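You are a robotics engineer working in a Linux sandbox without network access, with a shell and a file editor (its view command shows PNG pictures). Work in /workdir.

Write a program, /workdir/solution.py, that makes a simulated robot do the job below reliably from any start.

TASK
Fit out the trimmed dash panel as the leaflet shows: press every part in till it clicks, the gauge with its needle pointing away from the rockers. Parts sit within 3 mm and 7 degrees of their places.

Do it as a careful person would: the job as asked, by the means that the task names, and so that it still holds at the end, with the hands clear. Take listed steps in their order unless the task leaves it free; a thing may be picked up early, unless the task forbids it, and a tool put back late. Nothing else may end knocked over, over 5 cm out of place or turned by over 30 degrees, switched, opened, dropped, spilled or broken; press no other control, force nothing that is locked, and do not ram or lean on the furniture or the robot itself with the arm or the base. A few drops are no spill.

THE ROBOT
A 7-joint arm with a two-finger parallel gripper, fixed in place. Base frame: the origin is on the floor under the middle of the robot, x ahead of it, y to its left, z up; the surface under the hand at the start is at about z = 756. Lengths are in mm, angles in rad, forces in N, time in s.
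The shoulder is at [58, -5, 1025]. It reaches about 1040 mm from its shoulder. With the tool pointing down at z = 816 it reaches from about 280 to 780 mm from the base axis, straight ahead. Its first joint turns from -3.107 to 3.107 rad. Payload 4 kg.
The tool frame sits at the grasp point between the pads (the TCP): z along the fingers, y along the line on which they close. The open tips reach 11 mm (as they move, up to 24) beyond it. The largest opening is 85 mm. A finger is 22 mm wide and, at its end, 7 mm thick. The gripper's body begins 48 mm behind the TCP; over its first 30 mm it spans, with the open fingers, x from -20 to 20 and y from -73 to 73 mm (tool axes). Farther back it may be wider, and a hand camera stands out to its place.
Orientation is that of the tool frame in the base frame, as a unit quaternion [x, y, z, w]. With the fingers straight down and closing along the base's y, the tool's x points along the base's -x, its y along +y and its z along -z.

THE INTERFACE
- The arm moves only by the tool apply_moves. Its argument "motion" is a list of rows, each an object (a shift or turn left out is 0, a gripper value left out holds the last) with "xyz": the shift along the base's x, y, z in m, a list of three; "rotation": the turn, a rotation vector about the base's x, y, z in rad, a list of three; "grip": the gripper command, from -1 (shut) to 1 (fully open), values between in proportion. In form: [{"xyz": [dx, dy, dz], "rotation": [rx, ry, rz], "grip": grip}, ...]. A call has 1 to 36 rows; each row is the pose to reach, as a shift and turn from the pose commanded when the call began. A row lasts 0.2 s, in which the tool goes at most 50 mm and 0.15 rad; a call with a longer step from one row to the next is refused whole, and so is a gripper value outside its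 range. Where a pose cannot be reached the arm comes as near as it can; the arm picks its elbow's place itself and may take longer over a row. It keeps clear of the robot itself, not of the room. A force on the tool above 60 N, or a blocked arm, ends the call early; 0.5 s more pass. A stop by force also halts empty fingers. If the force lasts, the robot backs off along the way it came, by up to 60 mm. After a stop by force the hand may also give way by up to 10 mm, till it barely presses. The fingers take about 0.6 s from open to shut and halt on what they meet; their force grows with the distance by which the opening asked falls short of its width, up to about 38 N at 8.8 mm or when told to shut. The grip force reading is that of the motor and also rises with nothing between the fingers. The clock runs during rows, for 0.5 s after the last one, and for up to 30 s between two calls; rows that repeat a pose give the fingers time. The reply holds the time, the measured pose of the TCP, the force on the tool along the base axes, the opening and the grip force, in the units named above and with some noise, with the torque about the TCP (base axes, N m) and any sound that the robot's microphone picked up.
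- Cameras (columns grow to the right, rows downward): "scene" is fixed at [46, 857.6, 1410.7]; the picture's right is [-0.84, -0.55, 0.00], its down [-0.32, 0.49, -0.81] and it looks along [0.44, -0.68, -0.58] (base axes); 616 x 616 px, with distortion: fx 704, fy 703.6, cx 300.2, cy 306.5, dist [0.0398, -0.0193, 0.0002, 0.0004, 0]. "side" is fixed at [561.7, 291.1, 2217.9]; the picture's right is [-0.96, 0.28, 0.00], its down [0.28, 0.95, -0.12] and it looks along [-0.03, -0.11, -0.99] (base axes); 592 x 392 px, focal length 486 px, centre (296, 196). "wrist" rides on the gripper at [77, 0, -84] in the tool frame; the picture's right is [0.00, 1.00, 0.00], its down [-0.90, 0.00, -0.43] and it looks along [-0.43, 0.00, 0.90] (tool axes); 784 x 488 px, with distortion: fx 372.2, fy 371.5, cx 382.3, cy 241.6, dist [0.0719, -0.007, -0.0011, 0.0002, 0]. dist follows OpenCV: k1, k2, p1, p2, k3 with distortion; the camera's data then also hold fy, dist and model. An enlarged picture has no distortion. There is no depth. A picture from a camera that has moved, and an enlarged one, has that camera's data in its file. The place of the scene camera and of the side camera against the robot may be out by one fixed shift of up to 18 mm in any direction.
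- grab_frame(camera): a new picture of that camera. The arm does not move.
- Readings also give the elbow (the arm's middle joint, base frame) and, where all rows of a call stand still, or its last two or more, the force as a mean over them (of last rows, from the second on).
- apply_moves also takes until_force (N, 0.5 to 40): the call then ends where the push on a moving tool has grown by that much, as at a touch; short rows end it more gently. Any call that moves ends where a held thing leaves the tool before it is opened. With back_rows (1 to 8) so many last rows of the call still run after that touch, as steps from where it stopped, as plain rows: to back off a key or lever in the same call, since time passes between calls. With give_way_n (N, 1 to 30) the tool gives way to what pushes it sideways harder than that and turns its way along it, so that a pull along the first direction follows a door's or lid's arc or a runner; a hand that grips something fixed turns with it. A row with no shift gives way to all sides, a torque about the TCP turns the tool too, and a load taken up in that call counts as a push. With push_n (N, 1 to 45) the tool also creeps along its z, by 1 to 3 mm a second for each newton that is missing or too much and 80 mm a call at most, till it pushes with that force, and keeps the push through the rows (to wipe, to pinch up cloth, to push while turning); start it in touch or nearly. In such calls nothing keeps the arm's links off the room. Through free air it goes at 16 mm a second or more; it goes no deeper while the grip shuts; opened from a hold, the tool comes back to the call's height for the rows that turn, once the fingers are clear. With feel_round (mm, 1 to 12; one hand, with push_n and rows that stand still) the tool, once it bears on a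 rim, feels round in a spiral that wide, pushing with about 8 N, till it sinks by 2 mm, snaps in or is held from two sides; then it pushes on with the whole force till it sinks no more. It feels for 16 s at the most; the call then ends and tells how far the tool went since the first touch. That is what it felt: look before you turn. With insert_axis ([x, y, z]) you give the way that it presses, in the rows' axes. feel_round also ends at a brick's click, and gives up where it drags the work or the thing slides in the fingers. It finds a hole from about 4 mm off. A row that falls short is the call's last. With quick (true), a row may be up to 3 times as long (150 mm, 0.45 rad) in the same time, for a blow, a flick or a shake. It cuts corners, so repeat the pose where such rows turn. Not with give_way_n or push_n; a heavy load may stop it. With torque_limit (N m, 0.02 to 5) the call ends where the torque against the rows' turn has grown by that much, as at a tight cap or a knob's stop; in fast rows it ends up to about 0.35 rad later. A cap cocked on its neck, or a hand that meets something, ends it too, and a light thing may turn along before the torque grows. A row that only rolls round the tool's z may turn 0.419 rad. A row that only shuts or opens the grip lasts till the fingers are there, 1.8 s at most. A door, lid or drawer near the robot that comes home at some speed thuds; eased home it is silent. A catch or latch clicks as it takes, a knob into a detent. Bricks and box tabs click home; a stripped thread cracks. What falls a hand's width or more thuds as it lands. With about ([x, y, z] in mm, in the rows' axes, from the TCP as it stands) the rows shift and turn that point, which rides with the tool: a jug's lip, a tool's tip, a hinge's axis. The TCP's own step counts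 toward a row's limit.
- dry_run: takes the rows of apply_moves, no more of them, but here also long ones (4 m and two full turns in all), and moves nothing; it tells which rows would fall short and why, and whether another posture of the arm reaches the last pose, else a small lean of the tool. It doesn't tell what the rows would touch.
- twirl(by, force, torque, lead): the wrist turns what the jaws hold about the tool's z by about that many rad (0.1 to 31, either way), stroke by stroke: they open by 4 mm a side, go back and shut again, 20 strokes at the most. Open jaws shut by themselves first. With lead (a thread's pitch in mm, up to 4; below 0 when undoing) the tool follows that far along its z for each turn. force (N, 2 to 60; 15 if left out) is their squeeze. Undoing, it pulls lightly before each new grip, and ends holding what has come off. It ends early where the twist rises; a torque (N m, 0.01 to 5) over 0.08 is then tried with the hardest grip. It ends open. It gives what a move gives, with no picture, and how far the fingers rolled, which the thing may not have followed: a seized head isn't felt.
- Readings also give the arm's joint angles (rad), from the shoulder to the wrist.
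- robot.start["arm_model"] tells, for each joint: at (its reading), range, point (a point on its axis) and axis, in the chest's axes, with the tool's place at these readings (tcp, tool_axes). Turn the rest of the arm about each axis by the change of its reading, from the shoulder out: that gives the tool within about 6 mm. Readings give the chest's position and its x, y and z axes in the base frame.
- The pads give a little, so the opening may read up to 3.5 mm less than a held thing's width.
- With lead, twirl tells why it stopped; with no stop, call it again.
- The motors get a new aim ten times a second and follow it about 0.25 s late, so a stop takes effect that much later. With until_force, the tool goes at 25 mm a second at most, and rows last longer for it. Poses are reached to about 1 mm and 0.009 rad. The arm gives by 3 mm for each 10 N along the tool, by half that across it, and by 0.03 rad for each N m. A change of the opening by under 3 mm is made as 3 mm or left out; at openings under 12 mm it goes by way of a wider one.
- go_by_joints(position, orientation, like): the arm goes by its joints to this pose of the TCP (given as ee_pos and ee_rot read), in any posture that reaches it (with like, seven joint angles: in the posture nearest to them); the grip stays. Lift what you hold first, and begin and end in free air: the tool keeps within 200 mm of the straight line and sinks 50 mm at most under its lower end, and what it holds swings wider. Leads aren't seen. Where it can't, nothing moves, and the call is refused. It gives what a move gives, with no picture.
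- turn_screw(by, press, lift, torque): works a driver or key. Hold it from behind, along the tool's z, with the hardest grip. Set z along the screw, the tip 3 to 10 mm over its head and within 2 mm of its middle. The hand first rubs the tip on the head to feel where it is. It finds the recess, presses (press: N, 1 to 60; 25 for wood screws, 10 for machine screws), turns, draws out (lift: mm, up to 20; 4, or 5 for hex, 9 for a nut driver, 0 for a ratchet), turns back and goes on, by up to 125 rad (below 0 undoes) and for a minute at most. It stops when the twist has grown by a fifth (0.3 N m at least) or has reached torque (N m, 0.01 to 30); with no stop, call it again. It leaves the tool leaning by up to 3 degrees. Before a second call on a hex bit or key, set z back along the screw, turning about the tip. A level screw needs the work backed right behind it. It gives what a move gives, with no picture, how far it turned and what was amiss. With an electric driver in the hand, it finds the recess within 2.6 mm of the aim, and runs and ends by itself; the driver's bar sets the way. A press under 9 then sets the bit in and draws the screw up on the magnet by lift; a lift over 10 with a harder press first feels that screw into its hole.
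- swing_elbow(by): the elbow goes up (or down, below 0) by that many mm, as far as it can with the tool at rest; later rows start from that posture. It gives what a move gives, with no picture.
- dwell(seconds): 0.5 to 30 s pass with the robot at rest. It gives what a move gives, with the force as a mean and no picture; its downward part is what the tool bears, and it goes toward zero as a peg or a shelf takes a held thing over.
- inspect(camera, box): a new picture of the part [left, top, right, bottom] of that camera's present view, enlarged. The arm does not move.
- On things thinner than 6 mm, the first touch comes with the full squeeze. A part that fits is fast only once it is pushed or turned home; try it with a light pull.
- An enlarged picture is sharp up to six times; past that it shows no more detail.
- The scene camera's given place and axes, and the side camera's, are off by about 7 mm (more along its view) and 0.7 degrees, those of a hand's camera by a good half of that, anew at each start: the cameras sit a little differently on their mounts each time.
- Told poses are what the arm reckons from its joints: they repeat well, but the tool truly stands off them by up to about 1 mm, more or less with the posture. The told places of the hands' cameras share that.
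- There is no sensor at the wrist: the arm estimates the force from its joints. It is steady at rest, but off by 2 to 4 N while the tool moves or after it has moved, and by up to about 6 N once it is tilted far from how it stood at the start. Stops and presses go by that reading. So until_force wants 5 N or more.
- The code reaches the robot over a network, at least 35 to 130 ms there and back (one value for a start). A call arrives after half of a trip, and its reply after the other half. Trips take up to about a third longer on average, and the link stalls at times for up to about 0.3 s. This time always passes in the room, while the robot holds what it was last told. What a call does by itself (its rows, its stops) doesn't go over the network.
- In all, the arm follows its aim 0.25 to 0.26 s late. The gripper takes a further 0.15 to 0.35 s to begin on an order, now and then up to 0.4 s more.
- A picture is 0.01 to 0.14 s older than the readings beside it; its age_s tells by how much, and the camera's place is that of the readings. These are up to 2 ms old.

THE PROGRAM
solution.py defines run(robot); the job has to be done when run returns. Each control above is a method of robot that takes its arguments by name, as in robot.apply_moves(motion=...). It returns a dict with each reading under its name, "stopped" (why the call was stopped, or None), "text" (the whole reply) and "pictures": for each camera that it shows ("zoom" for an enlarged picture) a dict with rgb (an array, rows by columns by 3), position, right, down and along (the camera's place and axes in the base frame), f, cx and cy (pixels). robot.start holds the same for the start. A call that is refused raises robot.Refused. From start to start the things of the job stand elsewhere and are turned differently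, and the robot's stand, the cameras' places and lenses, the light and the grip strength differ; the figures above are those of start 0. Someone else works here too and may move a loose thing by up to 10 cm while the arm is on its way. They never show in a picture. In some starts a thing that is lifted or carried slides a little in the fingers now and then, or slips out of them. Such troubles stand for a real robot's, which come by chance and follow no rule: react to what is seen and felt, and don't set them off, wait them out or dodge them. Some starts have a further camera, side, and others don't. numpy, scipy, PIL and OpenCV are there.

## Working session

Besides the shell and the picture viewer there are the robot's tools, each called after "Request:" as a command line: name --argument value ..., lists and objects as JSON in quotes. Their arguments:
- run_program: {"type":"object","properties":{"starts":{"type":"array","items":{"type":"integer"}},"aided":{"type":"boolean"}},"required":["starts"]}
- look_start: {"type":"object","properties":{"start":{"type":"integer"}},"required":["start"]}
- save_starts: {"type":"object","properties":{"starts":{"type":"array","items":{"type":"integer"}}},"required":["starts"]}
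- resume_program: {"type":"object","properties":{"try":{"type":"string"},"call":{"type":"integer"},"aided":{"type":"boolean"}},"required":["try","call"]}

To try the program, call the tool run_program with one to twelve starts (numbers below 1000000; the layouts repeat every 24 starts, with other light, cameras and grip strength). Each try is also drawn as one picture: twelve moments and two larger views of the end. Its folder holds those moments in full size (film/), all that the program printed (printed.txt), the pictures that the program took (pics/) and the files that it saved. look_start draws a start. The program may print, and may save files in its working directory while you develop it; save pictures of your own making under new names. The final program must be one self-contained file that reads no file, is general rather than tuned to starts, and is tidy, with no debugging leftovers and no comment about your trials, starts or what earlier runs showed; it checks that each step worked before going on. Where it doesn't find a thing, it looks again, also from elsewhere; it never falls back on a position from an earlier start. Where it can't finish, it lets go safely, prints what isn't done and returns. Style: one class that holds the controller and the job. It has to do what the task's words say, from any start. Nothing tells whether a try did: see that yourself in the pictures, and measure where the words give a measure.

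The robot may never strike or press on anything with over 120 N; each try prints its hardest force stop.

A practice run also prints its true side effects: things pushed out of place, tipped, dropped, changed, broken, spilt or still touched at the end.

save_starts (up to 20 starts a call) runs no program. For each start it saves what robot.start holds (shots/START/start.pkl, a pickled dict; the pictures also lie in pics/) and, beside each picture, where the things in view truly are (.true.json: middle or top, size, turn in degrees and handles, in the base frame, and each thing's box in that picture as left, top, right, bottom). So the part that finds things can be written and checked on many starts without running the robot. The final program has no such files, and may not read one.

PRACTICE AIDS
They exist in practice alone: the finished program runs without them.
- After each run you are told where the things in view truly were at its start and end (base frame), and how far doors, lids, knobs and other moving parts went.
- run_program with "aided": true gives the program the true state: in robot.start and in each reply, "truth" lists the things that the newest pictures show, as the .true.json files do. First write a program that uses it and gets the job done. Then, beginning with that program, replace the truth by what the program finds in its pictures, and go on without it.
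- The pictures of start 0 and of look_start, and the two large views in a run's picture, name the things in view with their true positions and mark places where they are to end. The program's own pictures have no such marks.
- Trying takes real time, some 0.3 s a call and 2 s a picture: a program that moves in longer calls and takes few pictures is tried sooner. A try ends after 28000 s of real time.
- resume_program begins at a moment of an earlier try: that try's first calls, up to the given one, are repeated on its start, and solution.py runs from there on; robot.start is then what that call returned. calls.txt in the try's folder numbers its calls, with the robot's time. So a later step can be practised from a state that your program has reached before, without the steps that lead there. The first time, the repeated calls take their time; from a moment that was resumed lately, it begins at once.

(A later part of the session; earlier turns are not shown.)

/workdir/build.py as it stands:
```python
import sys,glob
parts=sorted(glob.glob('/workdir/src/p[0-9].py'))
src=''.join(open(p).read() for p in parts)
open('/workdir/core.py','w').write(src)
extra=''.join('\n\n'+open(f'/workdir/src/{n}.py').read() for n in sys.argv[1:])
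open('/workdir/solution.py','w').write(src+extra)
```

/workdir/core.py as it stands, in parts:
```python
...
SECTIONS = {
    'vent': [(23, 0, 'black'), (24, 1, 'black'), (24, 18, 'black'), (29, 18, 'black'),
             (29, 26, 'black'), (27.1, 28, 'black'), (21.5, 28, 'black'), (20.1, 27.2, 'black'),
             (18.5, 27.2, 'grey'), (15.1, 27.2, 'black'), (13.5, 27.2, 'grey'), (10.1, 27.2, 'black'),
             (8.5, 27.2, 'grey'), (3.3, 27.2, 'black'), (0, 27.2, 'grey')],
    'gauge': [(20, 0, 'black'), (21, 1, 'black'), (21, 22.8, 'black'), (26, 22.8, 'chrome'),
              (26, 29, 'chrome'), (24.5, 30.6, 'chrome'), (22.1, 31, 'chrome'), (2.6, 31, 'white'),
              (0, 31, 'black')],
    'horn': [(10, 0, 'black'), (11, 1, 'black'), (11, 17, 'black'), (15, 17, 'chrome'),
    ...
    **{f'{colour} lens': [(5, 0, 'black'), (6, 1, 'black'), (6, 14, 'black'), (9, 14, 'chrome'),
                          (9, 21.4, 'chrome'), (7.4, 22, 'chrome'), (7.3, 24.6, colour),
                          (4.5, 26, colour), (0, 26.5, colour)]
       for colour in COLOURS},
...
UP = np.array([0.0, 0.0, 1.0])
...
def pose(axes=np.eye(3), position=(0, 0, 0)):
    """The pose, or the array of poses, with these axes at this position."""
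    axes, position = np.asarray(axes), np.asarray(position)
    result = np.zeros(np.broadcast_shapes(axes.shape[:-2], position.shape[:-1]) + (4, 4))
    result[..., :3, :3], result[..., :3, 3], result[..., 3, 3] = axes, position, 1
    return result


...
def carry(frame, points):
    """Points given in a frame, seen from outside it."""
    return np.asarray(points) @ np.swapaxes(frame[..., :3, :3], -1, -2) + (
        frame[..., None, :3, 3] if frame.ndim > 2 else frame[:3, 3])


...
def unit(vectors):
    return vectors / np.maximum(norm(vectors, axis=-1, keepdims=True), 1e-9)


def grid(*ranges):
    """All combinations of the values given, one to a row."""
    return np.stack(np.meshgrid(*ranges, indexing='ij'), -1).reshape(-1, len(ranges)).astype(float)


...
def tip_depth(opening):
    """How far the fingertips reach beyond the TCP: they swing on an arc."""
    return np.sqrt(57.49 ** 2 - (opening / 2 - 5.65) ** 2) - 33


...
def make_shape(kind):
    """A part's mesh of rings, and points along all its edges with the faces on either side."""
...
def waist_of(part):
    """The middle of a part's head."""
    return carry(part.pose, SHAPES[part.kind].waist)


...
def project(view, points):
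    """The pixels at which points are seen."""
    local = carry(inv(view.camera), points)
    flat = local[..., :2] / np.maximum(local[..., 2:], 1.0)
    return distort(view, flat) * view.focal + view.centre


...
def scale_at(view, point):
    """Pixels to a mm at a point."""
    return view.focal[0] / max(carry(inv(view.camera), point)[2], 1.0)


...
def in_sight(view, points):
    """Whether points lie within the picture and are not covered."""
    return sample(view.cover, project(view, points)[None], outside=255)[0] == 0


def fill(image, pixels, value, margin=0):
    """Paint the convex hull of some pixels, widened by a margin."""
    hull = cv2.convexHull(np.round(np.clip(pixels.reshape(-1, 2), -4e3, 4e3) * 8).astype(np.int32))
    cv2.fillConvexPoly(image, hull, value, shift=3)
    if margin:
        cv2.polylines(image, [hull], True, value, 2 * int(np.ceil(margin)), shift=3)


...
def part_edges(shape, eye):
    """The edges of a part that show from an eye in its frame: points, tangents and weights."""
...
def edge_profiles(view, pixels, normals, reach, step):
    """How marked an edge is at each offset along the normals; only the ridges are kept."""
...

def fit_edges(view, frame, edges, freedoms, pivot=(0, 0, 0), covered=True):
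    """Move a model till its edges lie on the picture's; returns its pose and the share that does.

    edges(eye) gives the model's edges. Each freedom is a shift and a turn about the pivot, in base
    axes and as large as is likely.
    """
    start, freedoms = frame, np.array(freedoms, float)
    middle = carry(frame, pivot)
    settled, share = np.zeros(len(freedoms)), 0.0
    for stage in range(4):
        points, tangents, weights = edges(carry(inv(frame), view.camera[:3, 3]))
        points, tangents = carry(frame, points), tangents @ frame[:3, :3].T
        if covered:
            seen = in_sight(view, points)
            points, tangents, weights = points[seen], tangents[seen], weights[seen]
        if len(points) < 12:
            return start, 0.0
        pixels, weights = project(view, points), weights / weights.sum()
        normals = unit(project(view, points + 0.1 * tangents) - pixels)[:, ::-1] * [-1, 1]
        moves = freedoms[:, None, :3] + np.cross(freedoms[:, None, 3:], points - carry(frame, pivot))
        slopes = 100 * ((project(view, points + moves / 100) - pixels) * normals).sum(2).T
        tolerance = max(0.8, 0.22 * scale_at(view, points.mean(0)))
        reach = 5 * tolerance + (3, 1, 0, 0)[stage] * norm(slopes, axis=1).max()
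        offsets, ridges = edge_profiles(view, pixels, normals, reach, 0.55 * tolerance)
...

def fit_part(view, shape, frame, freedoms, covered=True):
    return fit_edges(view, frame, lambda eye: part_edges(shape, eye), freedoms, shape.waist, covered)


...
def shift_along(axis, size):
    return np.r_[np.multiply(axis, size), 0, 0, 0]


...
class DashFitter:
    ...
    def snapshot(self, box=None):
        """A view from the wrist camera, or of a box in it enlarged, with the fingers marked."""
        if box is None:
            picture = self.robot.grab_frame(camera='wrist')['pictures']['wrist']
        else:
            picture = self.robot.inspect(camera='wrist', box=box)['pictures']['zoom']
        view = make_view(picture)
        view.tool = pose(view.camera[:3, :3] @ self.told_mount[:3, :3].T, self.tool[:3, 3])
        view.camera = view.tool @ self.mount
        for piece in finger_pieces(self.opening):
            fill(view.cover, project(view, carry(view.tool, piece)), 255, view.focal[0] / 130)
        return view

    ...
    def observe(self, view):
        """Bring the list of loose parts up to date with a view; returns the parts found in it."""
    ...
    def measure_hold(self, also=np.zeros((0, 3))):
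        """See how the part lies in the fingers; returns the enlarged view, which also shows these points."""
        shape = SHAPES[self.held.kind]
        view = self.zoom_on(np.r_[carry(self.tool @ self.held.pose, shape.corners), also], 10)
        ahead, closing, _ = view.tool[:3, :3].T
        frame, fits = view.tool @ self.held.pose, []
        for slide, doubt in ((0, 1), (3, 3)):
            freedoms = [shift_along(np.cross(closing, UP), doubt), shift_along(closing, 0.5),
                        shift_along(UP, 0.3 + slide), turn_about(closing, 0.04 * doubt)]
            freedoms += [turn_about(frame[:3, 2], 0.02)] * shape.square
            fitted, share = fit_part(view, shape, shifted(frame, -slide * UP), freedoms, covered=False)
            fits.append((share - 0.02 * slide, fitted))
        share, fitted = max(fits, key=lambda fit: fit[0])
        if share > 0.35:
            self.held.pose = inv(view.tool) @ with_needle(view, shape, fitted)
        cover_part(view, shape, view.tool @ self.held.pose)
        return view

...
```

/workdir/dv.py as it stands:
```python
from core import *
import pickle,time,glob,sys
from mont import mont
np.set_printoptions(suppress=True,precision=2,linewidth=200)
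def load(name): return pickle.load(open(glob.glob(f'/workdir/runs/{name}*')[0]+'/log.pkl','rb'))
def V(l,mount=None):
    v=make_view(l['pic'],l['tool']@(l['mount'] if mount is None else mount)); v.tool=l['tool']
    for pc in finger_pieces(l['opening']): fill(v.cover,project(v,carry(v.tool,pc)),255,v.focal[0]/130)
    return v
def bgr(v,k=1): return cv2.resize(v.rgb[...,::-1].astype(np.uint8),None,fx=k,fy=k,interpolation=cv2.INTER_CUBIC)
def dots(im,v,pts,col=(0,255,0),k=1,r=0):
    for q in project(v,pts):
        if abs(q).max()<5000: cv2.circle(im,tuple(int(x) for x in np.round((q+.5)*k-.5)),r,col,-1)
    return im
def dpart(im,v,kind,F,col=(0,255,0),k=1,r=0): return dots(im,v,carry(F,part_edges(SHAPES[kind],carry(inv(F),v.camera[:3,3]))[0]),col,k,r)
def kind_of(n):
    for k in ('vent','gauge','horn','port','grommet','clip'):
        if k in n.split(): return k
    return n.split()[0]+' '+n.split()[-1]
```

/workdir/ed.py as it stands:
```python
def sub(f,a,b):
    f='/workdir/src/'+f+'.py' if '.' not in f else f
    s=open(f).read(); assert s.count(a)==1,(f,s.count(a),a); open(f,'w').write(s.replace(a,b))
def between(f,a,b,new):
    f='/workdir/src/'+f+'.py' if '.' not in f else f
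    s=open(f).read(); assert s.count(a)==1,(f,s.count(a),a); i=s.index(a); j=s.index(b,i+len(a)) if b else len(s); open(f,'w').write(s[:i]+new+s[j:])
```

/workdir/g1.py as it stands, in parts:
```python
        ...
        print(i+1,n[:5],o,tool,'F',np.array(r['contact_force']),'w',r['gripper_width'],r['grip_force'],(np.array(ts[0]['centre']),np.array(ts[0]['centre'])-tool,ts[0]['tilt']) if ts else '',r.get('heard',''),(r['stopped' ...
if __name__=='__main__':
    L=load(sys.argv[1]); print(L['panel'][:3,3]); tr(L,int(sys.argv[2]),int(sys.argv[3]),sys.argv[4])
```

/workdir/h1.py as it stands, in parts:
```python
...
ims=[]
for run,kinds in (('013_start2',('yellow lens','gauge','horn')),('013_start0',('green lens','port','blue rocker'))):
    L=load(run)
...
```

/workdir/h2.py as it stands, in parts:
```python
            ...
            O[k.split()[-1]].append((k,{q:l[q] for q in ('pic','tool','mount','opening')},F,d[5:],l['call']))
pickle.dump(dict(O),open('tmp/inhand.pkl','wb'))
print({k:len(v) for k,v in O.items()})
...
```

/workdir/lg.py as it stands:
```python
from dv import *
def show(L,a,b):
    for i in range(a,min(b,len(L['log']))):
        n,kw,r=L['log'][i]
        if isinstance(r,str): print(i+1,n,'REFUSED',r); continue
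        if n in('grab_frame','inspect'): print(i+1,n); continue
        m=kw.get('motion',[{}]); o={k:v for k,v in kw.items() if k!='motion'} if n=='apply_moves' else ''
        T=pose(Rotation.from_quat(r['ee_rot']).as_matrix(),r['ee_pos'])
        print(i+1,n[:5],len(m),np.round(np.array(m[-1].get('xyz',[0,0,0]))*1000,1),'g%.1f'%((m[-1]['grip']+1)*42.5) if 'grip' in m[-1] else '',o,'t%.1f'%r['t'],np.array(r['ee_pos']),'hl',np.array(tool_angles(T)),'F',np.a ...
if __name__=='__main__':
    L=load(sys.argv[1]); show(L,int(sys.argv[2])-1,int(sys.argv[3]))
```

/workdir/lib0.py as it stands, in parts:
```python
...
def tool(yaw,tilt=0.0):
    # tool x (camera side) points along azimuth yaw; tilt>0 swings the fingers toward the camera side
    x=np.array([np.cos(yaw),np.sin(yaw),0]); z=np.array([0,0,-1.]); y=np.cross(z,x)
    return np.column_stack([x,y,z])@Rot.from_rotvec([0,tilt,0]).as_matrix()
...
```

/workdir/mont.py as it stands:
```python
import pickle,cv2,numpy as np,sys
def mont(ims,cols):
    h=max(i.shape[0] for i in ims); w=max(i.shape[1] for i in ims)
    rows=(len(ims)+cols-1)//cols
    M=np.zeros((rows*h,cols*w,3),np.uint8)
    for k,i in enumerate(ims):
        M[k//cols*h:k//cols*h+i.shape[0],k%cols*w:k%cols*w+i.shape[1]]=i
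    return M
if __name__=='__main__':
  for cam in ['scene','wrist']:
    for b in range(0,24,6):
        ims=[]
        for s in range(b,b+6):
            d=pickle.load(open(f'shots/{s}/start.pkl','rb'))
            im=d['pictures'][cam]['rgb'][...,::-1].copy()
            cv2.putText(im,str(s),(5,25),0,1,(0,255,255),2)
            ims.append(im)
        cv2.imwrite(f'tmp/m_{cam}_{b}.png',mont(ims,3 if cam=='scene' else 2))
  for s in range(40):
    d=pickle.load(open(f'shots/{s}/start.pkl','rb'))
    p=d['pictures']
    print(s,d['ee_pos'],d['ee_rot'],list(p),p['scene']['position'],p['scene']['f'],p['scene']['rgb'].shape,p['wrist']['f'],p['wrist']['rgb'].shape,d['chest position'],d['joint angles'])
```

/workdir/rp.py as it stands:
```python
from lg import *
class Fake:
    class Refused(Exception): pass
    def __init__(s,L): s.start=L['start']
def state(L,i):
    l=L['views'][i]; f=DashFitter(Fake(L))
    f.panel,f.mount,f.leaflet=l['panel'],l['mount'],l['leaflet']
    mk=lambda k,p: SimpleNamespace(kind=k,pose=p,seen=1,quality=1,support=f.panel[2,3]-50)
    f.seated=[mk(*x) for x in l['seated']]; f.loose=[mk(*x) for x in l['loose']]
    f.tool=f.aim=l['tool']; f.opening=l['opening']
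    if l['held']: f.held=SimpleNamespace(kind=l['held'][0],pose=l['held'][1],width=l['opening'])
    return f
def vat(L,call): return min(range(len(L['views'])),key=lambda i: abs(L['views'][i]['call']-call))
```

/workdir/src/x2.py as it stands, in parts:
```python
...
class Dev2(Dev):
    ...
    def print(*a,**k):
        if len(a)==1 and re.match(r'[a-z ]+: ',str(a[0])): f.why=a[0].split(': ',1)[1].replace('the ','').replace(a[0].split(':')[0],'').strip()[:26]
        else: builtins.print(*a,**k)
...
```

View /workdir/tmp/a.png

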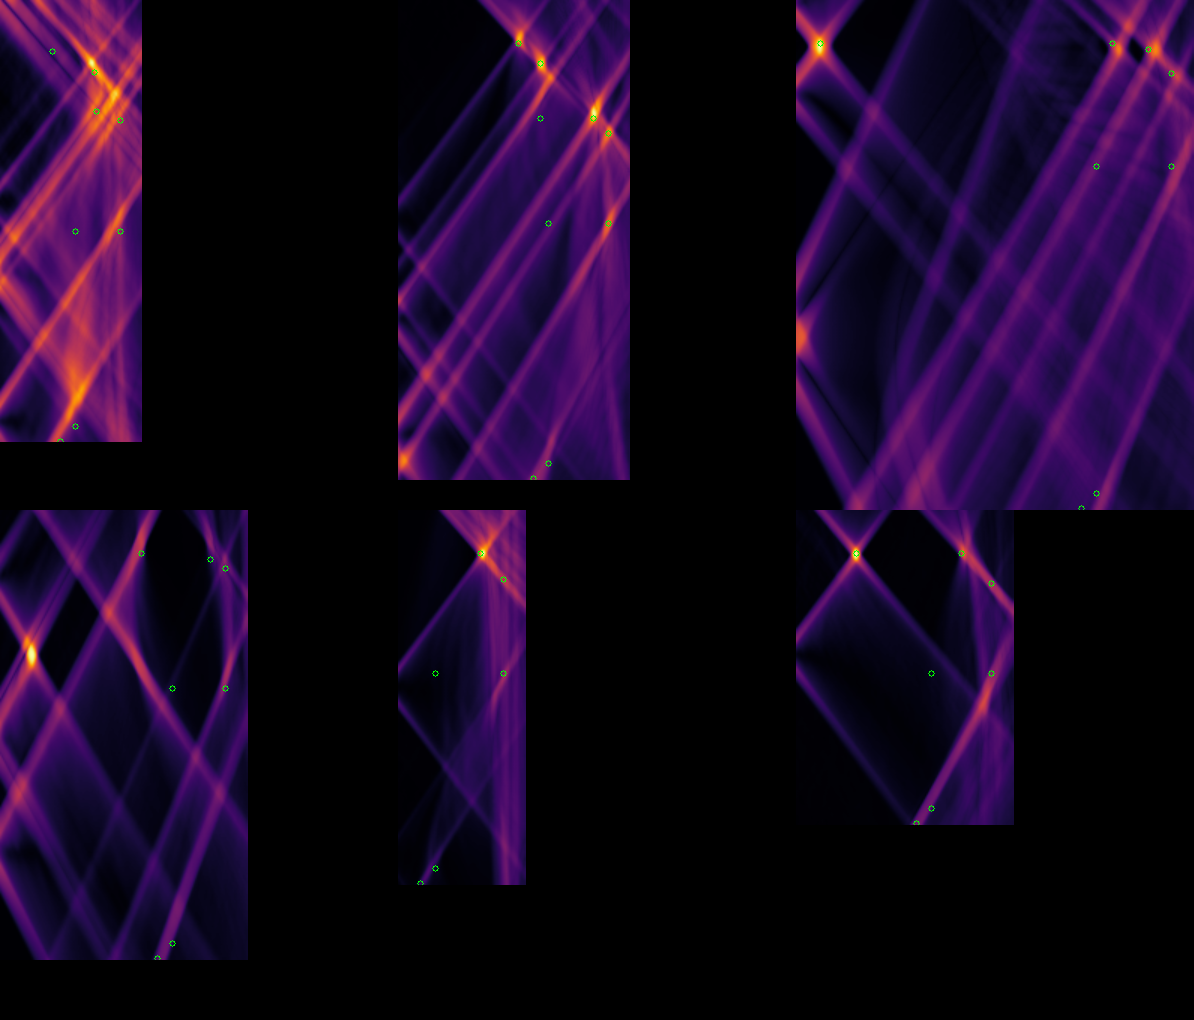

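```bash
cd /workdir && cat > h3.py <<'E'
from rp import *
import core
O=pickle.load(open('tmp/inhand.pkl','rb'))
def share(v,S,F):
    p,t,w=part_edges(S,carry(inv(F),v.camera[:3,3])); p,t=carry(F,p),t@F[:3,:3].T
    px=project(v,p); n=unit(project(v,p+.1*t)-px)[:,::-1]*[-1,1]; tol=max(.8,.22*scale_at(v,p.mean(0)))
    o,r=edge_profiles(v,px,n,4*tol,.3*tol)
    return w@(r*np.exp(-.5*(o/tol)**2)).max(1)/w.sum()
def refine(kind,sec,obs,free,iters=3):
    sec=[list(r) for r in sec]
    def mk():
        core.SECTIONS[kind]=[tuple(r) for r in sec]; return make_shape(kind)
    for it in range(iters+1):
        S=mk(); cur=[(v,fit_part(v,S,F,[shift_along(v.tool[:3,0],.8),shift_along(v.tool[:3,1],.5),shift_along(UP,.2)],False)[0]) for v,F in obs]
        print(kind,it,np.mean([share(v,S,F) for v,F in cur]).round(3),np.mean([v.tool[:3,:3].T@(G-F)[:3,3] for (v,F),(_,G) in zip(obs,cur)],0),[(r[0],r[1]) for r in sec])
        if it==iters: break
        for i in free:
            for dr,dz in ((1,0),(0,1),(.6,.8),(.6,-.8)):
                sc=[]; ds=np.array([-.6,-.25,0,.25,.6])/(1+it*.5); old=list(sec[i])
                for d in ds:
                    sec[i][:2]=old[0]+d*dr*(old[0]>0),old[1]+d*dz; S=mk(); sc.append(np.mean([share(v,S,F) for v,F in cur[:10]])-abs(d)*.005)
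                d=float(ds[np.argmax(sc)]); sec[i][:2]=round(old[0]+d*dr*(old[0]>0),2),round(old[1]+d*dz,2)
    return S,cur
if __name__=='__main__':
    obs=[(V(l),F) for k,l,F,_,_ in O['lens']]
    c='red'
    sec=[(5,0,'black'),(6,1,'black'),(6,14,'black'),(9,14,'chrome'),(9,21,'chrome'),(8,22,'chrome'),(7.3,22,'chrome'),(7,24,c),(5,25.5,c),(0,26,c)]
    S,cur=refine('red lens',sec,obs,range(4,9))
    ims=[]
    for v,F in cur[:6]:
        c=project(v,carry(F,S.corners)); lo=np.maximum(c.min(0)-15,0).astype(int); hi=(c.max(0)+15).astype(int); s=480/max(hi-lo)
        im=bgr(v,s); im=(255*(im/255.)**0.6).astype(np.uint8); dots(im,v,carry(F,part_edges(S,carry(inv(F),v.camera[:3,3]))[0]),k=s,r=1)
        ims.append(im[int(lo[1]*s):int(hi[1]*s),int(lo[0]*s):int(hi[0]*s)])
    cv2.imwrite('tmp/a.png',mont(ims,3))
E
time python h3.py
```

```text
red lens 0 0.688 [-0.59  0.33 -0.06] [(5, 0), (6, 1), (6, 14), (9, 14), (9, 21), (8, 22), (7.3, 22), (7, 24), (5, 25.5), (0, 26)]
red lens 1 0.769 [-0.64  0.34 -0.03] [(5, 0), (6, 1), (6, 14), (9, 14), (8.55, 21.8), (7.64, 21.52), (7.55, 21.4), (6.85, 24.45), (5.0, 25.5), (0, 26)]
red lens 2 0.795 [-0.63  0.34 -0.02] [(5, 0), (6, 1), (6, 14), (9, 14), (8.31, 21.31), (7.64, 21.69), (7.55, 21.4), (6.95, 24.32), (5.0, 25.5), (0, 26)]
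red lens 3 0.808 [-0.64  0.34  0.  ] [(5, 0), (6, 1), (6, 14), (9, 14), (8.13, 21.07), (7.64, 21.57), (7.55, 21.4), (7.16, 24.22), (5.0, 25.5), (0, 26)]
real	0m9.964s
user	0m12.471s
sys	0m1.014s
```

View /workdir/tmp/a.png

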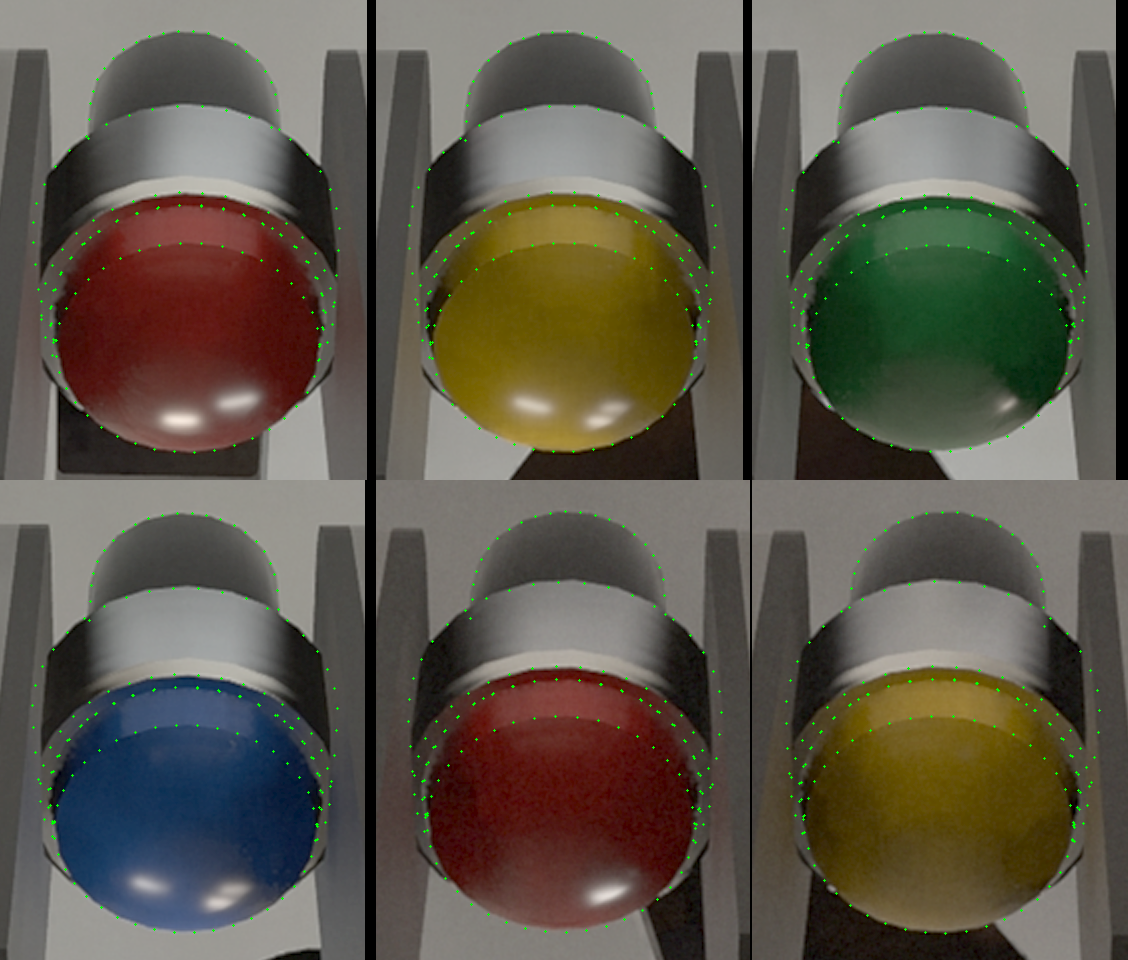

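```bash
cd /workdir && cat > e1.py <<'E'
from ed import *
sub('p2','''def fit_edges(view, frame, edges, freedoms, pivot=(0, 0, 0), covered=True):''','''def fit_edges(view, frame, edges, freedoms, pivot=(0, 0, 0), shows=in_sight):''')
sub('p2','''        if covered:
            seen = in_sight(view, points)
            points, tangents, weights = points[seen], tangents[seen], weights[seen]
''','''        seen = shows(view, points)
        points, tangents, weights = points[seen], tangents[seen], weights[seen]
''')
sub('p2','''def fit_part(view, shape, frame, freedoms, covered=True):
    return fit_edges(view, frame, lambda eye: part_edges(shape, eye), freedoms, shape.waist, covered)''','''def fit_part(view, shape, frame, freedoms, shows=in_sight):
    return fit_edges(view, frame, lambda eye: part_edges(shape, eye), freedoms, shape.waist, shows)''')
sub('p2','''def fill(image''','''def between_pads(view, points):
    """Whether points on a held part lie clear of the pads, which it sinks into a little."""
    return abs(carry(inv(view.tool), points)[:, 1]) < view.opening / 2 - 1


def fill(image''')
sub('p5','''        view.camera = view.tool @ self.mount
''','''        view.camera, view.opening = view.tool @ self.mount, self.opening
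''')
sub('p6','freedoms, covered=False)','freedoms, between_pads)')
sub('dv.py',"v.tool=l['tool']","v.tool=l['tool']; v.opening=l['opening']")
sub('h3.py',"shift_along(UP,.2)],False)","shift_along(UP,.2)],between_pads)")
sub('h3.py',"    px=project(v,p); n=","    k=between_pads(v,p); p,t,w=p[k],t[k],w[k]\n    px=project(v,p); n=")
sub('h3.py',"(9,21,'chrome'),(8,22,'chrome'),(7.3,22,'chrome'),(7,24,c),(5,25.5,c)","(9,20.4,'chrome'),(8.2,21.2,'chrome'),(7.3,21.2,'chrome'),(7.2,24.3,c),(5,25.5,c)")
E
python e1.py && python build.py && python h3.py && cat > h4.py <<'E'
from h3 import *
for name,free in (('gauge',[3,4,5,6,7]),('horn',[3,4,5,6,7,8]),('port',[3,4,5,6]),('clip',[3,4,5]),('grommet',[3,4,5,6]),('vent',[3,4,5,6,7])):
    refine(name,SECTIONS[name],[(V(l),F) for k,l,F,_,_ in O[name]],free,2)
E
python h4.py | cut -c1-250
```

```text
red lens 0 0.819 [-0.6   0.33  0.01] [(5, 0), (6, 1), (6, 14), (9, 14), (9, 20.4), (8.2, 21.2), (7.3, 21.2), (7.2, 24.3), (5, 25.5), (0, 26)]
red lens 1 0.857 [-0.61  0.34  0.01] [(5, 0), (6, 1), (6, 14), (9, 14), (8.4, 20.4), (8.56, 21.68), (7.45, 21.4), (7.2, 24.3), (5.0, 25.5), (0, 26)]
red lens 2 0.882 [-0.58  0.34 -0.02] [(5, 0), (6, 1), (6, 14), (9, 14), (8.23, 20.4), (8.56, 21.85), (7.45, 21.4), (7.03, 24.3), (5.0, 25.5), (0, 26)]
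red lens 3 0.883 [-0.59  0.34 -0.02] [(5, 0), (6, 1), (6, 14), (9, 14), (8.11, 20.4), (8.56, 21.85), (7.53, 21.5), (7.03, 24.3), (5.0, 25.5), (0, 26)]
gauge 0 0.646 [ 0.28  0.3  -0.3 ] [(20, 0), (21, 1), (21, 22.8), (26, 22.8), (26, 29), (24.5, 30.6), (22.1, 31), (2.6, 31), (0, 31)]
gauge 1 0.809 [ 0.13  0.32 -0.07] [(20, 0), (21, 1), (21, 22.8), (26.15, 23.0), (26.25, 29.25), (24.75, 30.85), (22.2, 31.2), (2.6, 31.25), (0, 31)]
gauge 2 0.82 [ 0.08  0.32 -0.01] [(20, 0), (21, 1), (21, 22.8), (26.25, 23.13), (26.25, 29.25), (24.75, 30.85), (22.3, 31.24), (2.6, 31.25), (0, 31)]
horn 0 0.746 [-0.17  0.32 -0.05] [(10, 0), (11, 1), (11, 17), (15, 17), (15, 23), (14, 24), (10.5, 24), (10.5, 27.7), (9, 29), (0, 29)]
horn 1 0.824 [-0.21  0.33 -0.02] [(10, 0), (11, 1), (11, 17), (15.0, 16.75), (15.0, 23.0), (14.15, 24.05), (10.26, 25.08), (10.5, 27.7), (9.0, 29.25), (0, 29)]
horn 2 0.852 [-0.28  0.33  0.03] [(10, 0), (11, 1), (11, 17), (15.0, 16.75), (15.17, 23.0), (14.15, 24.22), (10.5, 25.4), (10.6, 27.57), (9.1, 29.12), (0, 29)]
port 0 0.596 [-0.29  0.28 -0.06] [(11.5, 0), (12.5, 1), (12.5, 18), (16, 18), (16, 26), (15, 26.6), (10.4, 27), (0, 27)]
port 1 0.647 [-0.33  0.29  0.01] [(11.5, 0), (12.5, 1), (12.5, 18), (16.0, 17.75), (16.1, 26.2), (15.0, 26.6), (10.4, 27.0), (0, 27)]
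port 2 0.67 [-0.37  0.3   0.01] [(11.5, 0), (12.5, 1), (12.5, 18), (16.0, 17.75), (16.1, 26.03), (15.0, 26.6), (10.5, 27.04), (0, 27)]
clip 0 0.659 [-0.3   0.39 -0.04] [(2.5, 0), (3.5, 1), (3.5, 14), (8, 14), (8, 20.3), (6.5, 22), (0, 22)]
clip 1 0.727 [-0.29  0.4  -0.01] [(2.5, 0), (3.5, 1), (3.5, 14), (8.25, 14.25), (7.25, 19.9), (6.5, 22.25), (0, 22)]
clip 2 0.748 [-0.37  0.41  0.02] [(2.5, 0), (3.5, 1), (3.5, 14), (8.35, 14.38), (7.25, 19.9), (6.6, 22.12), (0, 22)]
grommet 0 0.674 [-0.52  0.24 -0.1 ] [(9, 0), (10, 1), (10, 10), (14, 10), (14, 16), (12, 18), (5, 18), (0, 18)]
grommet 1 0.74 [-0.62  0.27 -0.06] [(9, 0), (10, 1), (10, 10), (14.25, 10.25), (14.0, 16.0), (12.15, 18.05), (5.0, 18.0), (0, 18)]
grommet 2 0.764 [-0.65  0.27 -0.05] [(9, 0), (10, 1), (10, 10), (14.25, 10.08), (14.07, 15.96), (12.15, 18.05), (5.0, 18.0), (0, 18)]
vent 0 0.866 [-0.07  0.32 -0.14] [(23, 0), (24, 1), (24, 18), (29, 18), (29, 26), (27.1, 28), (21.5, 28), (20.1, 27.2), (18.5, 27.2), (15.1, 27.2), (13.5, 27.2), (10.1, 27.2), (8.5, 27.2), (3.3, 27.2), (0, 27.2)]
vent 1 0.907 [-0.12  0.32 -0.06] [(23, 0), (24, 1), (24, 18), (29.25, 18.25), (29.1, 26.2), (27.1, 27.4), (21.5, 28.25), (20.1, 27.2), (18.5, 27.2), (15.1, 27.2), (13.5, 27.2), (10.1, 27.2), (8.5, 27.2), (3.3, 27.2), (0, 27.2)]
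vent 2 0.907 [-0.12  0.32 -0.06] [(23, 0), (24, 1), (24, 18), (29.25, 18.25), (29.1, 26.2), (27.1, 27.4), (21.5, 28.25), (20.1, 27.2), (18.5, 27.2), (15.1, 27.2), (13.5, 27.2), (10.1, 27.2), (8.5, 27.2), (3.3, 27.2), (0, 27.2)]
```

```bash
cd /workdir && cat > h4.py <<'E'
from h3 import *
obs=[(V(l),F) for k,l,F,_,_ in O['lens']]; c='red'
for a,b,r,z in ((20,21,8,21),(20.5,21.3,8.2,21.3),(20.8,21.6,8.2,21.6),(21,22,8,22),(21.2,22,8.3,22),(21,21.8,8.4,21.8)):
    refine('red lens',[(5,0,'black'),(6,1,'black'),(6,14,'black'),(9,14,'chrome'),(9,a,'chrome'),(r,b,'chrome'),(7.4,z,'chrome'),(7.05,24.3,c),(5,25.5,c),(0,26,c)],obs,[],0)
E
python h4.py | cut -c1-250; python -c "
import json
for t in json.load(open('/workdir/shots/0/pics/000_scene.true.json'))['things']: print(t['name'],t['size'])"
```

```text
red lens 0 0.79 [-0.59  0.33 -0.02] [(5, 0), (6, 1), (6, 14), (9, 14), (9, 20), (8, 21), (7.4, 21), (7.05, 24.3), (5, 25.5), (0, 26)]
red lens 0 0.846 [-0.6   0.33 -0.02] [(5, 0), (6, 1), (6, 14), (9, 14), (9, 20.5), (8.2, 21.3), (7.4, 21.3), (7.05, 24.3), (5, 25.5), (0, 26)]
red lens 0 0.845 [-0.53  0.33 -0.02] [(5, 0), (6, 1), (6, 14), (9, 14), (9, 20.8), (8.2, 21.6), (7.4, 21.6), (7.05, 24.3), (5, 25.5), (0, 26)]
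red lens 0 0.818 [-0.54  0.34 -0.02] [(5, 0), (6, 1), (6, 14), (9, 14), (9, 21), (8, 22), (7.4, 22), (7.05, 24.3), (5, 25.5), (0, 26)]
red lens 0 0.814 [-0.47  0.34 -0.02] [(5, 0), (6, 1), (6, 14), (9, 14), (9, 21.2), (8.3, 22), (7.4, 22), (7.05, 24.3), (5, 25.5), (0, 26)]
red lens 0 0.854 [-0.51  0.34 -0.03] [(5, 0), (6, 1), (6, 14), (9, 14), (9, 21), (8.4, 21.8), (7.4, 21.8), (7.05, 24.3), (5, 25.5), (0, 26)]
round air vent [58.0, 58.0, 28.0]
round air vent [58.0, 58.0, 28.0]
round gauge [52.0, 52.0, 31.0]
orange horn button [30.0, 30.0, 29.0]
white accessory port [32.0, 32.0, 27.0]
cable grommet [28.0, 28.0, 18.0]
cable grommet [28.0, 28.0, 18.0]
white push clip [16.0, 16.0, 22.0]
white push clip [16.0, 16.0, 22.0]
white push clip [16.0, 16.0, 22.0]
white push clip [16.0, 16.0, 22.0]
red pilot lens [18.0, 18.0, 27.0]
red rocker [22.0, 36.0, 30.0]
yellow pilot lens [18.0, 18.0, 27.0]
yellow rocker [22.0, 36.0, 30.0]
green pilot lens [18.0, 18.0, 27.0]
```

```bash
cd /workdir && cat > e1.py <<'E'
from ed import *
sub('p1','''(9, 21.4, 'chrome'), (7.4, 22, 'chrome'), (7.3, 24.6, colour),
                          (4.5, 26, colour), (0, 26.5, colour)]''','''(9, 20.7, 'chrome'), (8.3, 21.5, 'chrome'), (7.4, 21.5, 'chrome'),
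                          (7.1, 24.3, colour), (4.5, 26.1, colour), (0, 26.8, colour)]''')
sub('p1','''(21, 22.8, 'black'), (26, 22.8, 'chrome'),
              (26, 29, 'chrome'), (24.5, 30.6, 'chrome'), (22.1, 31, 'chrome'), (2.6, 31, 'white'),
              (0, 31, 'black')]''','''(21, 23, 'black'), (26.1, 23, 'chrome'),
              (26.1, 29.2, 'chrome'), (24.7, 30.8, 'chrome'), (22.3, 31.2, 'chrome'), (2.6, 31.2, 'white'),
              (0, 31.2, 'black')]''')
E
python e1.py && python build.py && cat > p1.py <<'E'
from rp import *
L=load('013_start2'); ims=[]; n=0
for i,l in enumerate(L['views']):
    if l['call']<309 or l['call']>470 or l['tag'][1]!='examine': continue
    f=state(L,i); f.upset=True; f.loose=[]; v=V(l); found=f.observe(v)
    im=bgr(v); im=(255*(im/255.)**0.7).astype(np.uint8)
    ev=np.max(list(v.evidence.values()),0)>.5
    im[cv2.morphologyEx(ev.astype(np.uint8),cv2.MORPH_GRADIENT,np.ones((2,2)))>0]=(255,0,255)
    for p in found: dpart(im,v,p.kind,p.pose,r=1)
    cv2.putText(im,str(l['call']),(5,30),0,1,(0,255,255),2)
    if n<12 and l['call'] in range(309,345): ims.append(cv2.resize(im,None,fx=.55,fy=.55,interpolation=cv2.INTER_AREA)); n+=1
    print(l['call'],[(p.kind,carry(inv(f.panel),waist_of(p)).round().tolist(),round(float(p.pose[2,2]),1),round(float(p.quality),2),round(float(p.seen),1)) for p in found if p.kind=='grommet'])
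cv2.imwrite('tmp/a.png',mont(ims,3))
E
python p1.py
```

```text
311 [('grommet', [-368.0, -90.0, -45.0], -1.0, 0.55, 1.0)]
313 [('grommet', [578.0, 236.0, -37.0], 1.0, 0.87, 0.3)]
315 []
317 [('grommet', [612.0, 45.0, -36.0], 0.2, 0.89, 0.2)]
319 [('grommet', [489.0, -160.0, -37.0], 1.0, 0.92, 0.2)]
321 []
323 [('grommet', [-371.0, -89.0, -45.0], -1.0, 0.7, 1.0), ('grommet', [-196.0, 118.0, -37.0], 1.0, 0.68, 0.3)]
332 [('grommet', [121.0, 142.0, -36.0], 0.2, 0.98, 0.2), ('grommet', [69.0, -59.0, 14.0], 0.2, 0.47, 0.3)]
334 [('grommet', [274.0, 261.0, -36.0], 0.2, 0.86, 0.4), ('grommet', [389.0, 12.0, -45.0], -1.0, 0.47, 0.2), ('grommet', [268.0, 252.0, -45.0], -1.0, 0.41, 0.5)]
336 [('grommet', [-369.0, -90.0, -45.0], -1.0, 0.55, 1.0)]
338 []
340 []
342 [('grommet', [-371.0, -90.0, -45.0], -1.0, 0.71, 1.0), ('grommet', [-189.0, 128.0, -36.0], 0.2, 0.77, 0.3), ('grommet', [-132.0, -160.0, -45.0], -1.0, 0.25, 0.2)]
351 [('grommet', [185.0, -173.0, -36.0], 0.2, 0.93, 0.3), ('grommet', [-42.0, -62.0, 14.0], 0.2, 0.37, 0.6)]
353 [('grommet', [325.0, 53.0, -36.0], 0.2, 0.84, 0.4), ('grommet', [256.0, -201.0, -45.0], -1.0, 0.29, 0.2)]
355 [('grommet', [-369.0, -90.0, -45.0], -1.0, 0.54, 1.0)]
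362 []
364 [('grommet', [-367.0, -91.0, -45.0], -1.0, 0.53, 1.0), ('grommet', [-468.0, 44.0, -36.0], 0.2, 0.94, 0.1)]
367 [('grommet', [179.0, -184.0, -37.0], 1.0, 0.53, 0.3)]
369 []
371 [('grommet', [-371.0, -85.0, -37.0], 1.0, 0.4, 1.0)]
373 [('grommet', [-370.0, -89.0, -45.0], -1.0, 0.71, 1.0), ('grommet', [-229.0, 163.0, -37.0], 1.0, 0.8, 0.3)]
384 [('grommet', [297.0, 81.0, -45.0], -1.0, 0.75, 0.2), ('grommet', [306.0, -27.0, -45.0], -1.0, 0.69, 0.2), ('grommet', [296.0, 94.0, -45.0], -1.0, 0.72, 0.2), ('grommet', [305.0, -39.0, -45.0], -1.0, 0.39, 0.2)]
386 [('grommet', [-368.0, -92.0, -45.0], -1.0, 0.55, 1.0)]
393 [('grommet', [117.0, 146.0, -36.0], 0.2, 0.96, 0.2), ('grommet', [85.0, -19.0, 13.0], 1.0, 0.31, 0.3), ('grommet', [68.0, -45.0, 14.0], 0.2, 0.49, 0.3)]
395 []
397 [('grommet', [-153.0, -33.0, 5.0], -1.0, 0.35, 0.2), ('grommet', [61.0, -42.0, 13.0], 1.0, 0.28, 0.4), ('grommet', [-131.0, 50.0, 13.0], 1.0, 0.86, 0.2)]
399 [('grommet', [-127.0, 38.0, 13.0], 1.0, 0.4, 0.4), ('grommet', [74.0, -56.0, 13.0], 1.0, 1.54, 0.1)]
401 [('grommet', [-127.0, 43.0, 13.0], 1.0, 0.43, 0.4), ('grommet', [-125.0, 31.0, 13.0], 1.0, 0.44, 0.4), ('grommet', [-116.0, 9.0, 14.0], 0.2, 0.34, 0.5), ('grommet', [148.0, 222.0, -45.0], -1.0, 0.75, 0.2), ('grommet', [199.0, 119.0, -45.0], -1.0, 0.26, 0.2)]
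403 [('grommet', [300.0, 242.0, -36.0], 0.2, 0.9, 0.4), ('grommet', [385.0, -10.0, -45.0], -1.0, 0.46, 0.2)]
405 [('grommet', [-445.0, 11.0, -45.0], -1.0, 0.7, 0.2), ('grommet', [-437.0, 131.0, -45.0], -1.0, 0.38, 0.2), ('grommet', [-444.0, 24.0, -45.0], -1.0, 0.48, 0.2), ('grommet', [-436.0, 145.0, -45.0], -1.0, 0.35, 0.2)]
407 [('grommet', [-369.0, -90.0, -45.0], -1.0, 0.55, 1.0)]
414 []
416 [('grommet', [-125.0, 37.0, 13.0], 1.0, 0.5, 0.4)]
419 [('grommet', [-448.0, -144.0, -36.0], 0.2, 1.01, 0.4), ('grommet', [-429.0, 131.0, -45.0], -1.0, 0.73, 0.2), ('grommet', [-385.0, 231.0, -45.0], -1.0, 0.4, 0.2), ('grommet', [-434.0, 118.0, -45.0], -1.0, 0.68, 0.2), ('grommet', [-379.0, 242.0, -45.0], -1.0, 0.35, 0.2)]
421 [('grommet', [-369.0, -90.0, -45.0], -1.0, 0.55, 1.0)]
428 []
430 [('grommet', [-367.0, -91.0, -45.0], -1.0, 0.55, 1.0), ('grommet', [-469.0, 43.0, -36.0], 0.2, 1.03, 0.1)]
432 [('grommet', [336.0, 221.0, -36.0], 0.2, 0.88, 0.2)]
434 [('grommet', [46.0, 175.0, -37.0], 1.0, 0.89, 0.3)]
436 [('grommet', [262.0, -14.0, -37.0], 1.0, 0.81, 0.3)]
438 []
440 [('grommet', [-268.0, -9.0, -36.0], 0.2, 0.88, 0.2), ('grommet', [-372.0, -81.0, -36.0], 0.2, 0.37, 0.2)]
442 [('grommet', [-59.0, -192.0, -37.0], 1.0, 0.73, 0.3)]
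444 []
446 [('grommet', [-307.0, 82.0, -36.0], 0.2, 1.05, 0.1)]
448 [('grommet', [-273.0, 255.0, -36.0], 0.2, 0.95, 0.2)]
450 [('grommet', [-371.0, -89.0, -45.0], -1.0, 0.71, 1.0), ('grommet', [-195.0, 118.0, -37.0], 1.0, 0.79, 0.3)]
459 [('grommet', [59.0, 193.0, -36.0], 0.2, 0.97, 0.2), ('grommet', [89.0, -16.0, 13.0], 1.0, 0.28, 0.3), ('grommet', [39.0, -55.0, 13.0], 1.0, 0.39, 0.1)]
461 [('grommet', [463.0, -32.0, -36.0], 0.2, 0.93, 0.4)]
463 [('grommet', [235.0, 174.0, -36.0], 0.2, 0.85, 0.3)]
465 [('grommet', [-368.0, -92.0, -45.0], -1.0, 0.55, 1.0)]
```

View /workdir/tmp/a.png

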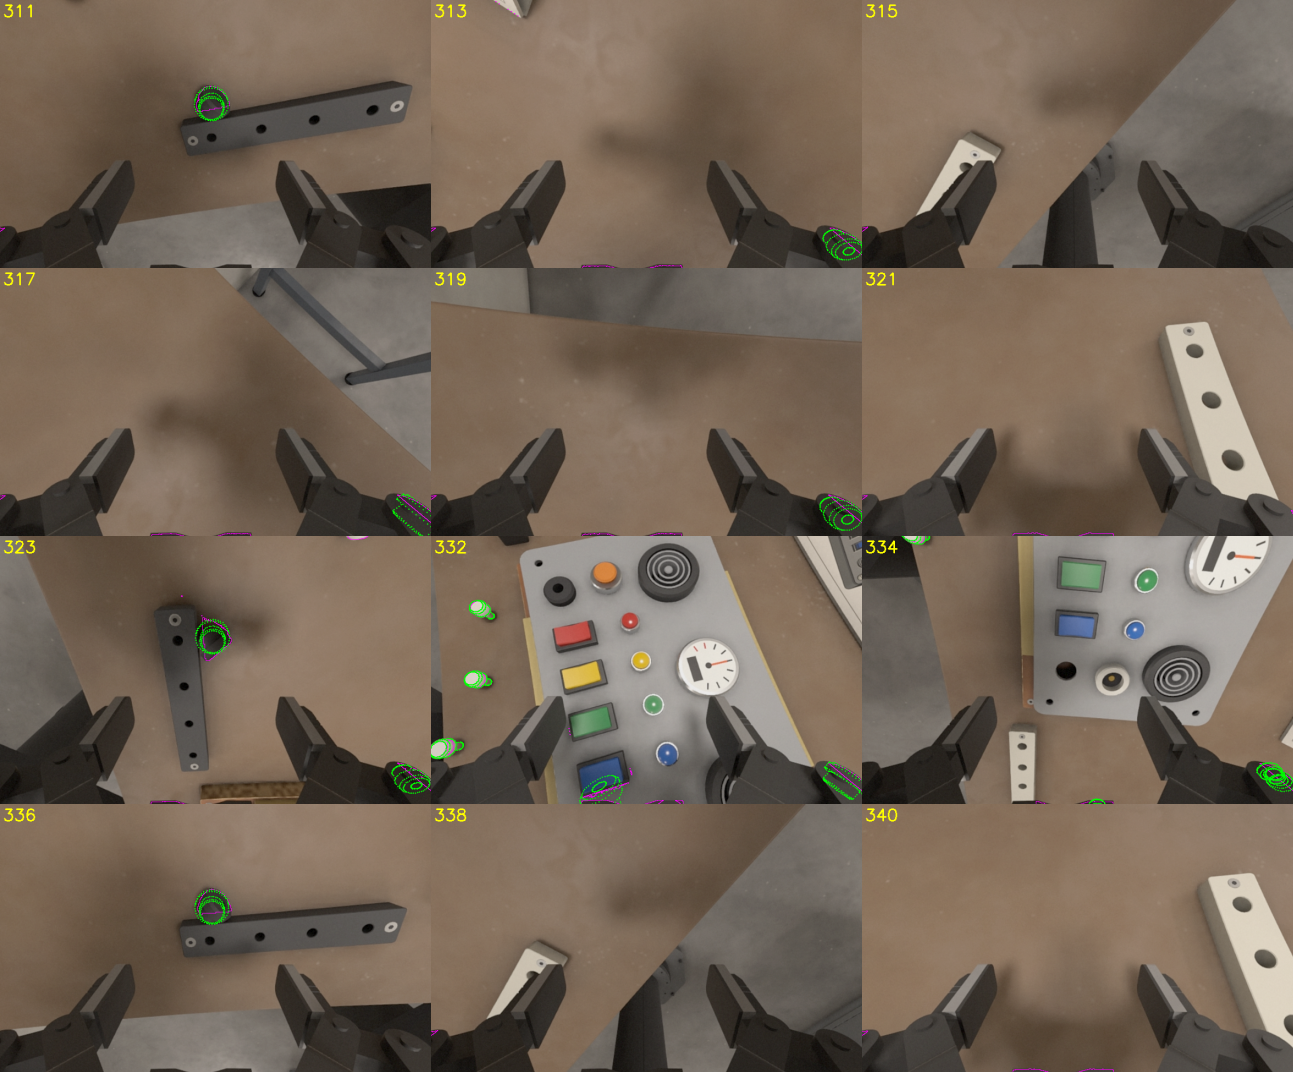

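```bash
cd /workdir && cat > p2.py <<'E'
from rp import *
def pieces(opening):
    side, tip = opening / 2, tip_depth(opening)
    pieces = [grid((-11, 11), (side, side + 7), (tip, tip - 38)),
              grid((-7, 7), (side + 7, side + 14), (tip - 5, tip - 38)),
              np.r_[grid((-19, 19), (side - 2, side + 14), [tip - 36]),
                    grid((-19, 19), [min(side, 20)], [-55]), grid((-10, 10), [73], [-55])],
              grid((-21, 21), (0, 82), (-49, -90)), grid((-38, 38), (0, 40), [-76, -90])]
    return pieces + [piece * [1, -1, 1] for piece in pieces]
ims=[]
for run in ('013_start2','013_start4','012_start7'):
    L=load(run)
    for tag in ('look_at','confirm'):
        l=[l for l in L['views'] if tag in l['tag'][:2]][8]; v=V(l); im=bgr(v); im=(255*(im/255.)**0.55).astype(np.uint8)
        c=np.zeros_like(v.cover)
        for pc in pieces(l['opening']): fill(c,project(v,carry(v.tool,pc)),255,v.focal[0]/130)
        im[cv2.morphologyEx(v.cover,cv2.MORPH_GRADIENT,np.ones((2,2)))>0]=(255,0,255); im[cv2.morphologyEx(c,cv2.MORPH_GRADIENT,np.ones((2,2)))>0]=(0,255,0)
        ims.append(im[im.shape[0]//2:]); print(v.size,v.focal,v.centre)
cv2.imwrite('tmp/a.png',mont(ims,2))
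E
python p2.py
```

```text
[784 488] [372.2 371.5] [382.3 241.6]
[784 488] [372.2 371.5] [382.3 241.6]
[784 488] [372.2 371.5] [382.3 241.6]
[784 488] [372.2 371.5] [382.3 241.6]
[784 488] [372.2 371.5] [382.3 241.6]Traceback (most recent call last):
  File "/workdir/p2.py", line 14, in <module>
    l=[l for l in L['views'] if tag in l['tag'][:2]][8]; v=V(l); im=bgr(v); im=(255*(im/255.)**0.55).astype(np.uint8)
      ~~~~~~~~~~~~~~~~~~~~~~~~~~~~~~~~~~~~~~~~~~~~~~^^^
IndexError: list index out of range
```

View /workdir/tmp/a.png

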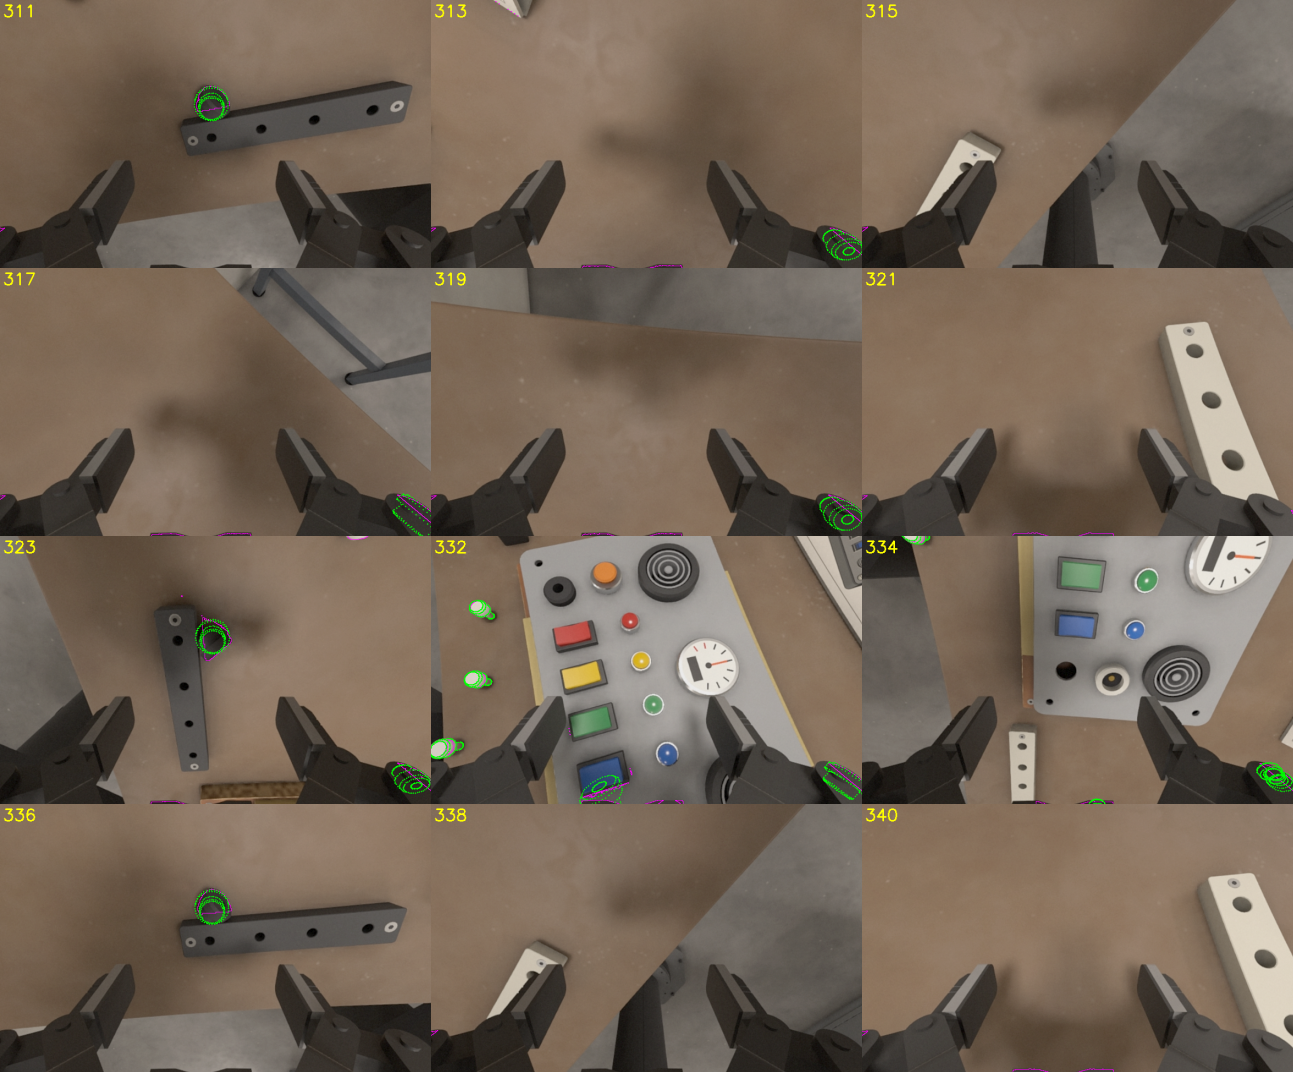

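```bash
cd /workdir && sed -i "s/012_start7/013_start6/" p2.py && python p2.py >/dev/null && echo ok
```

```text
ok
```

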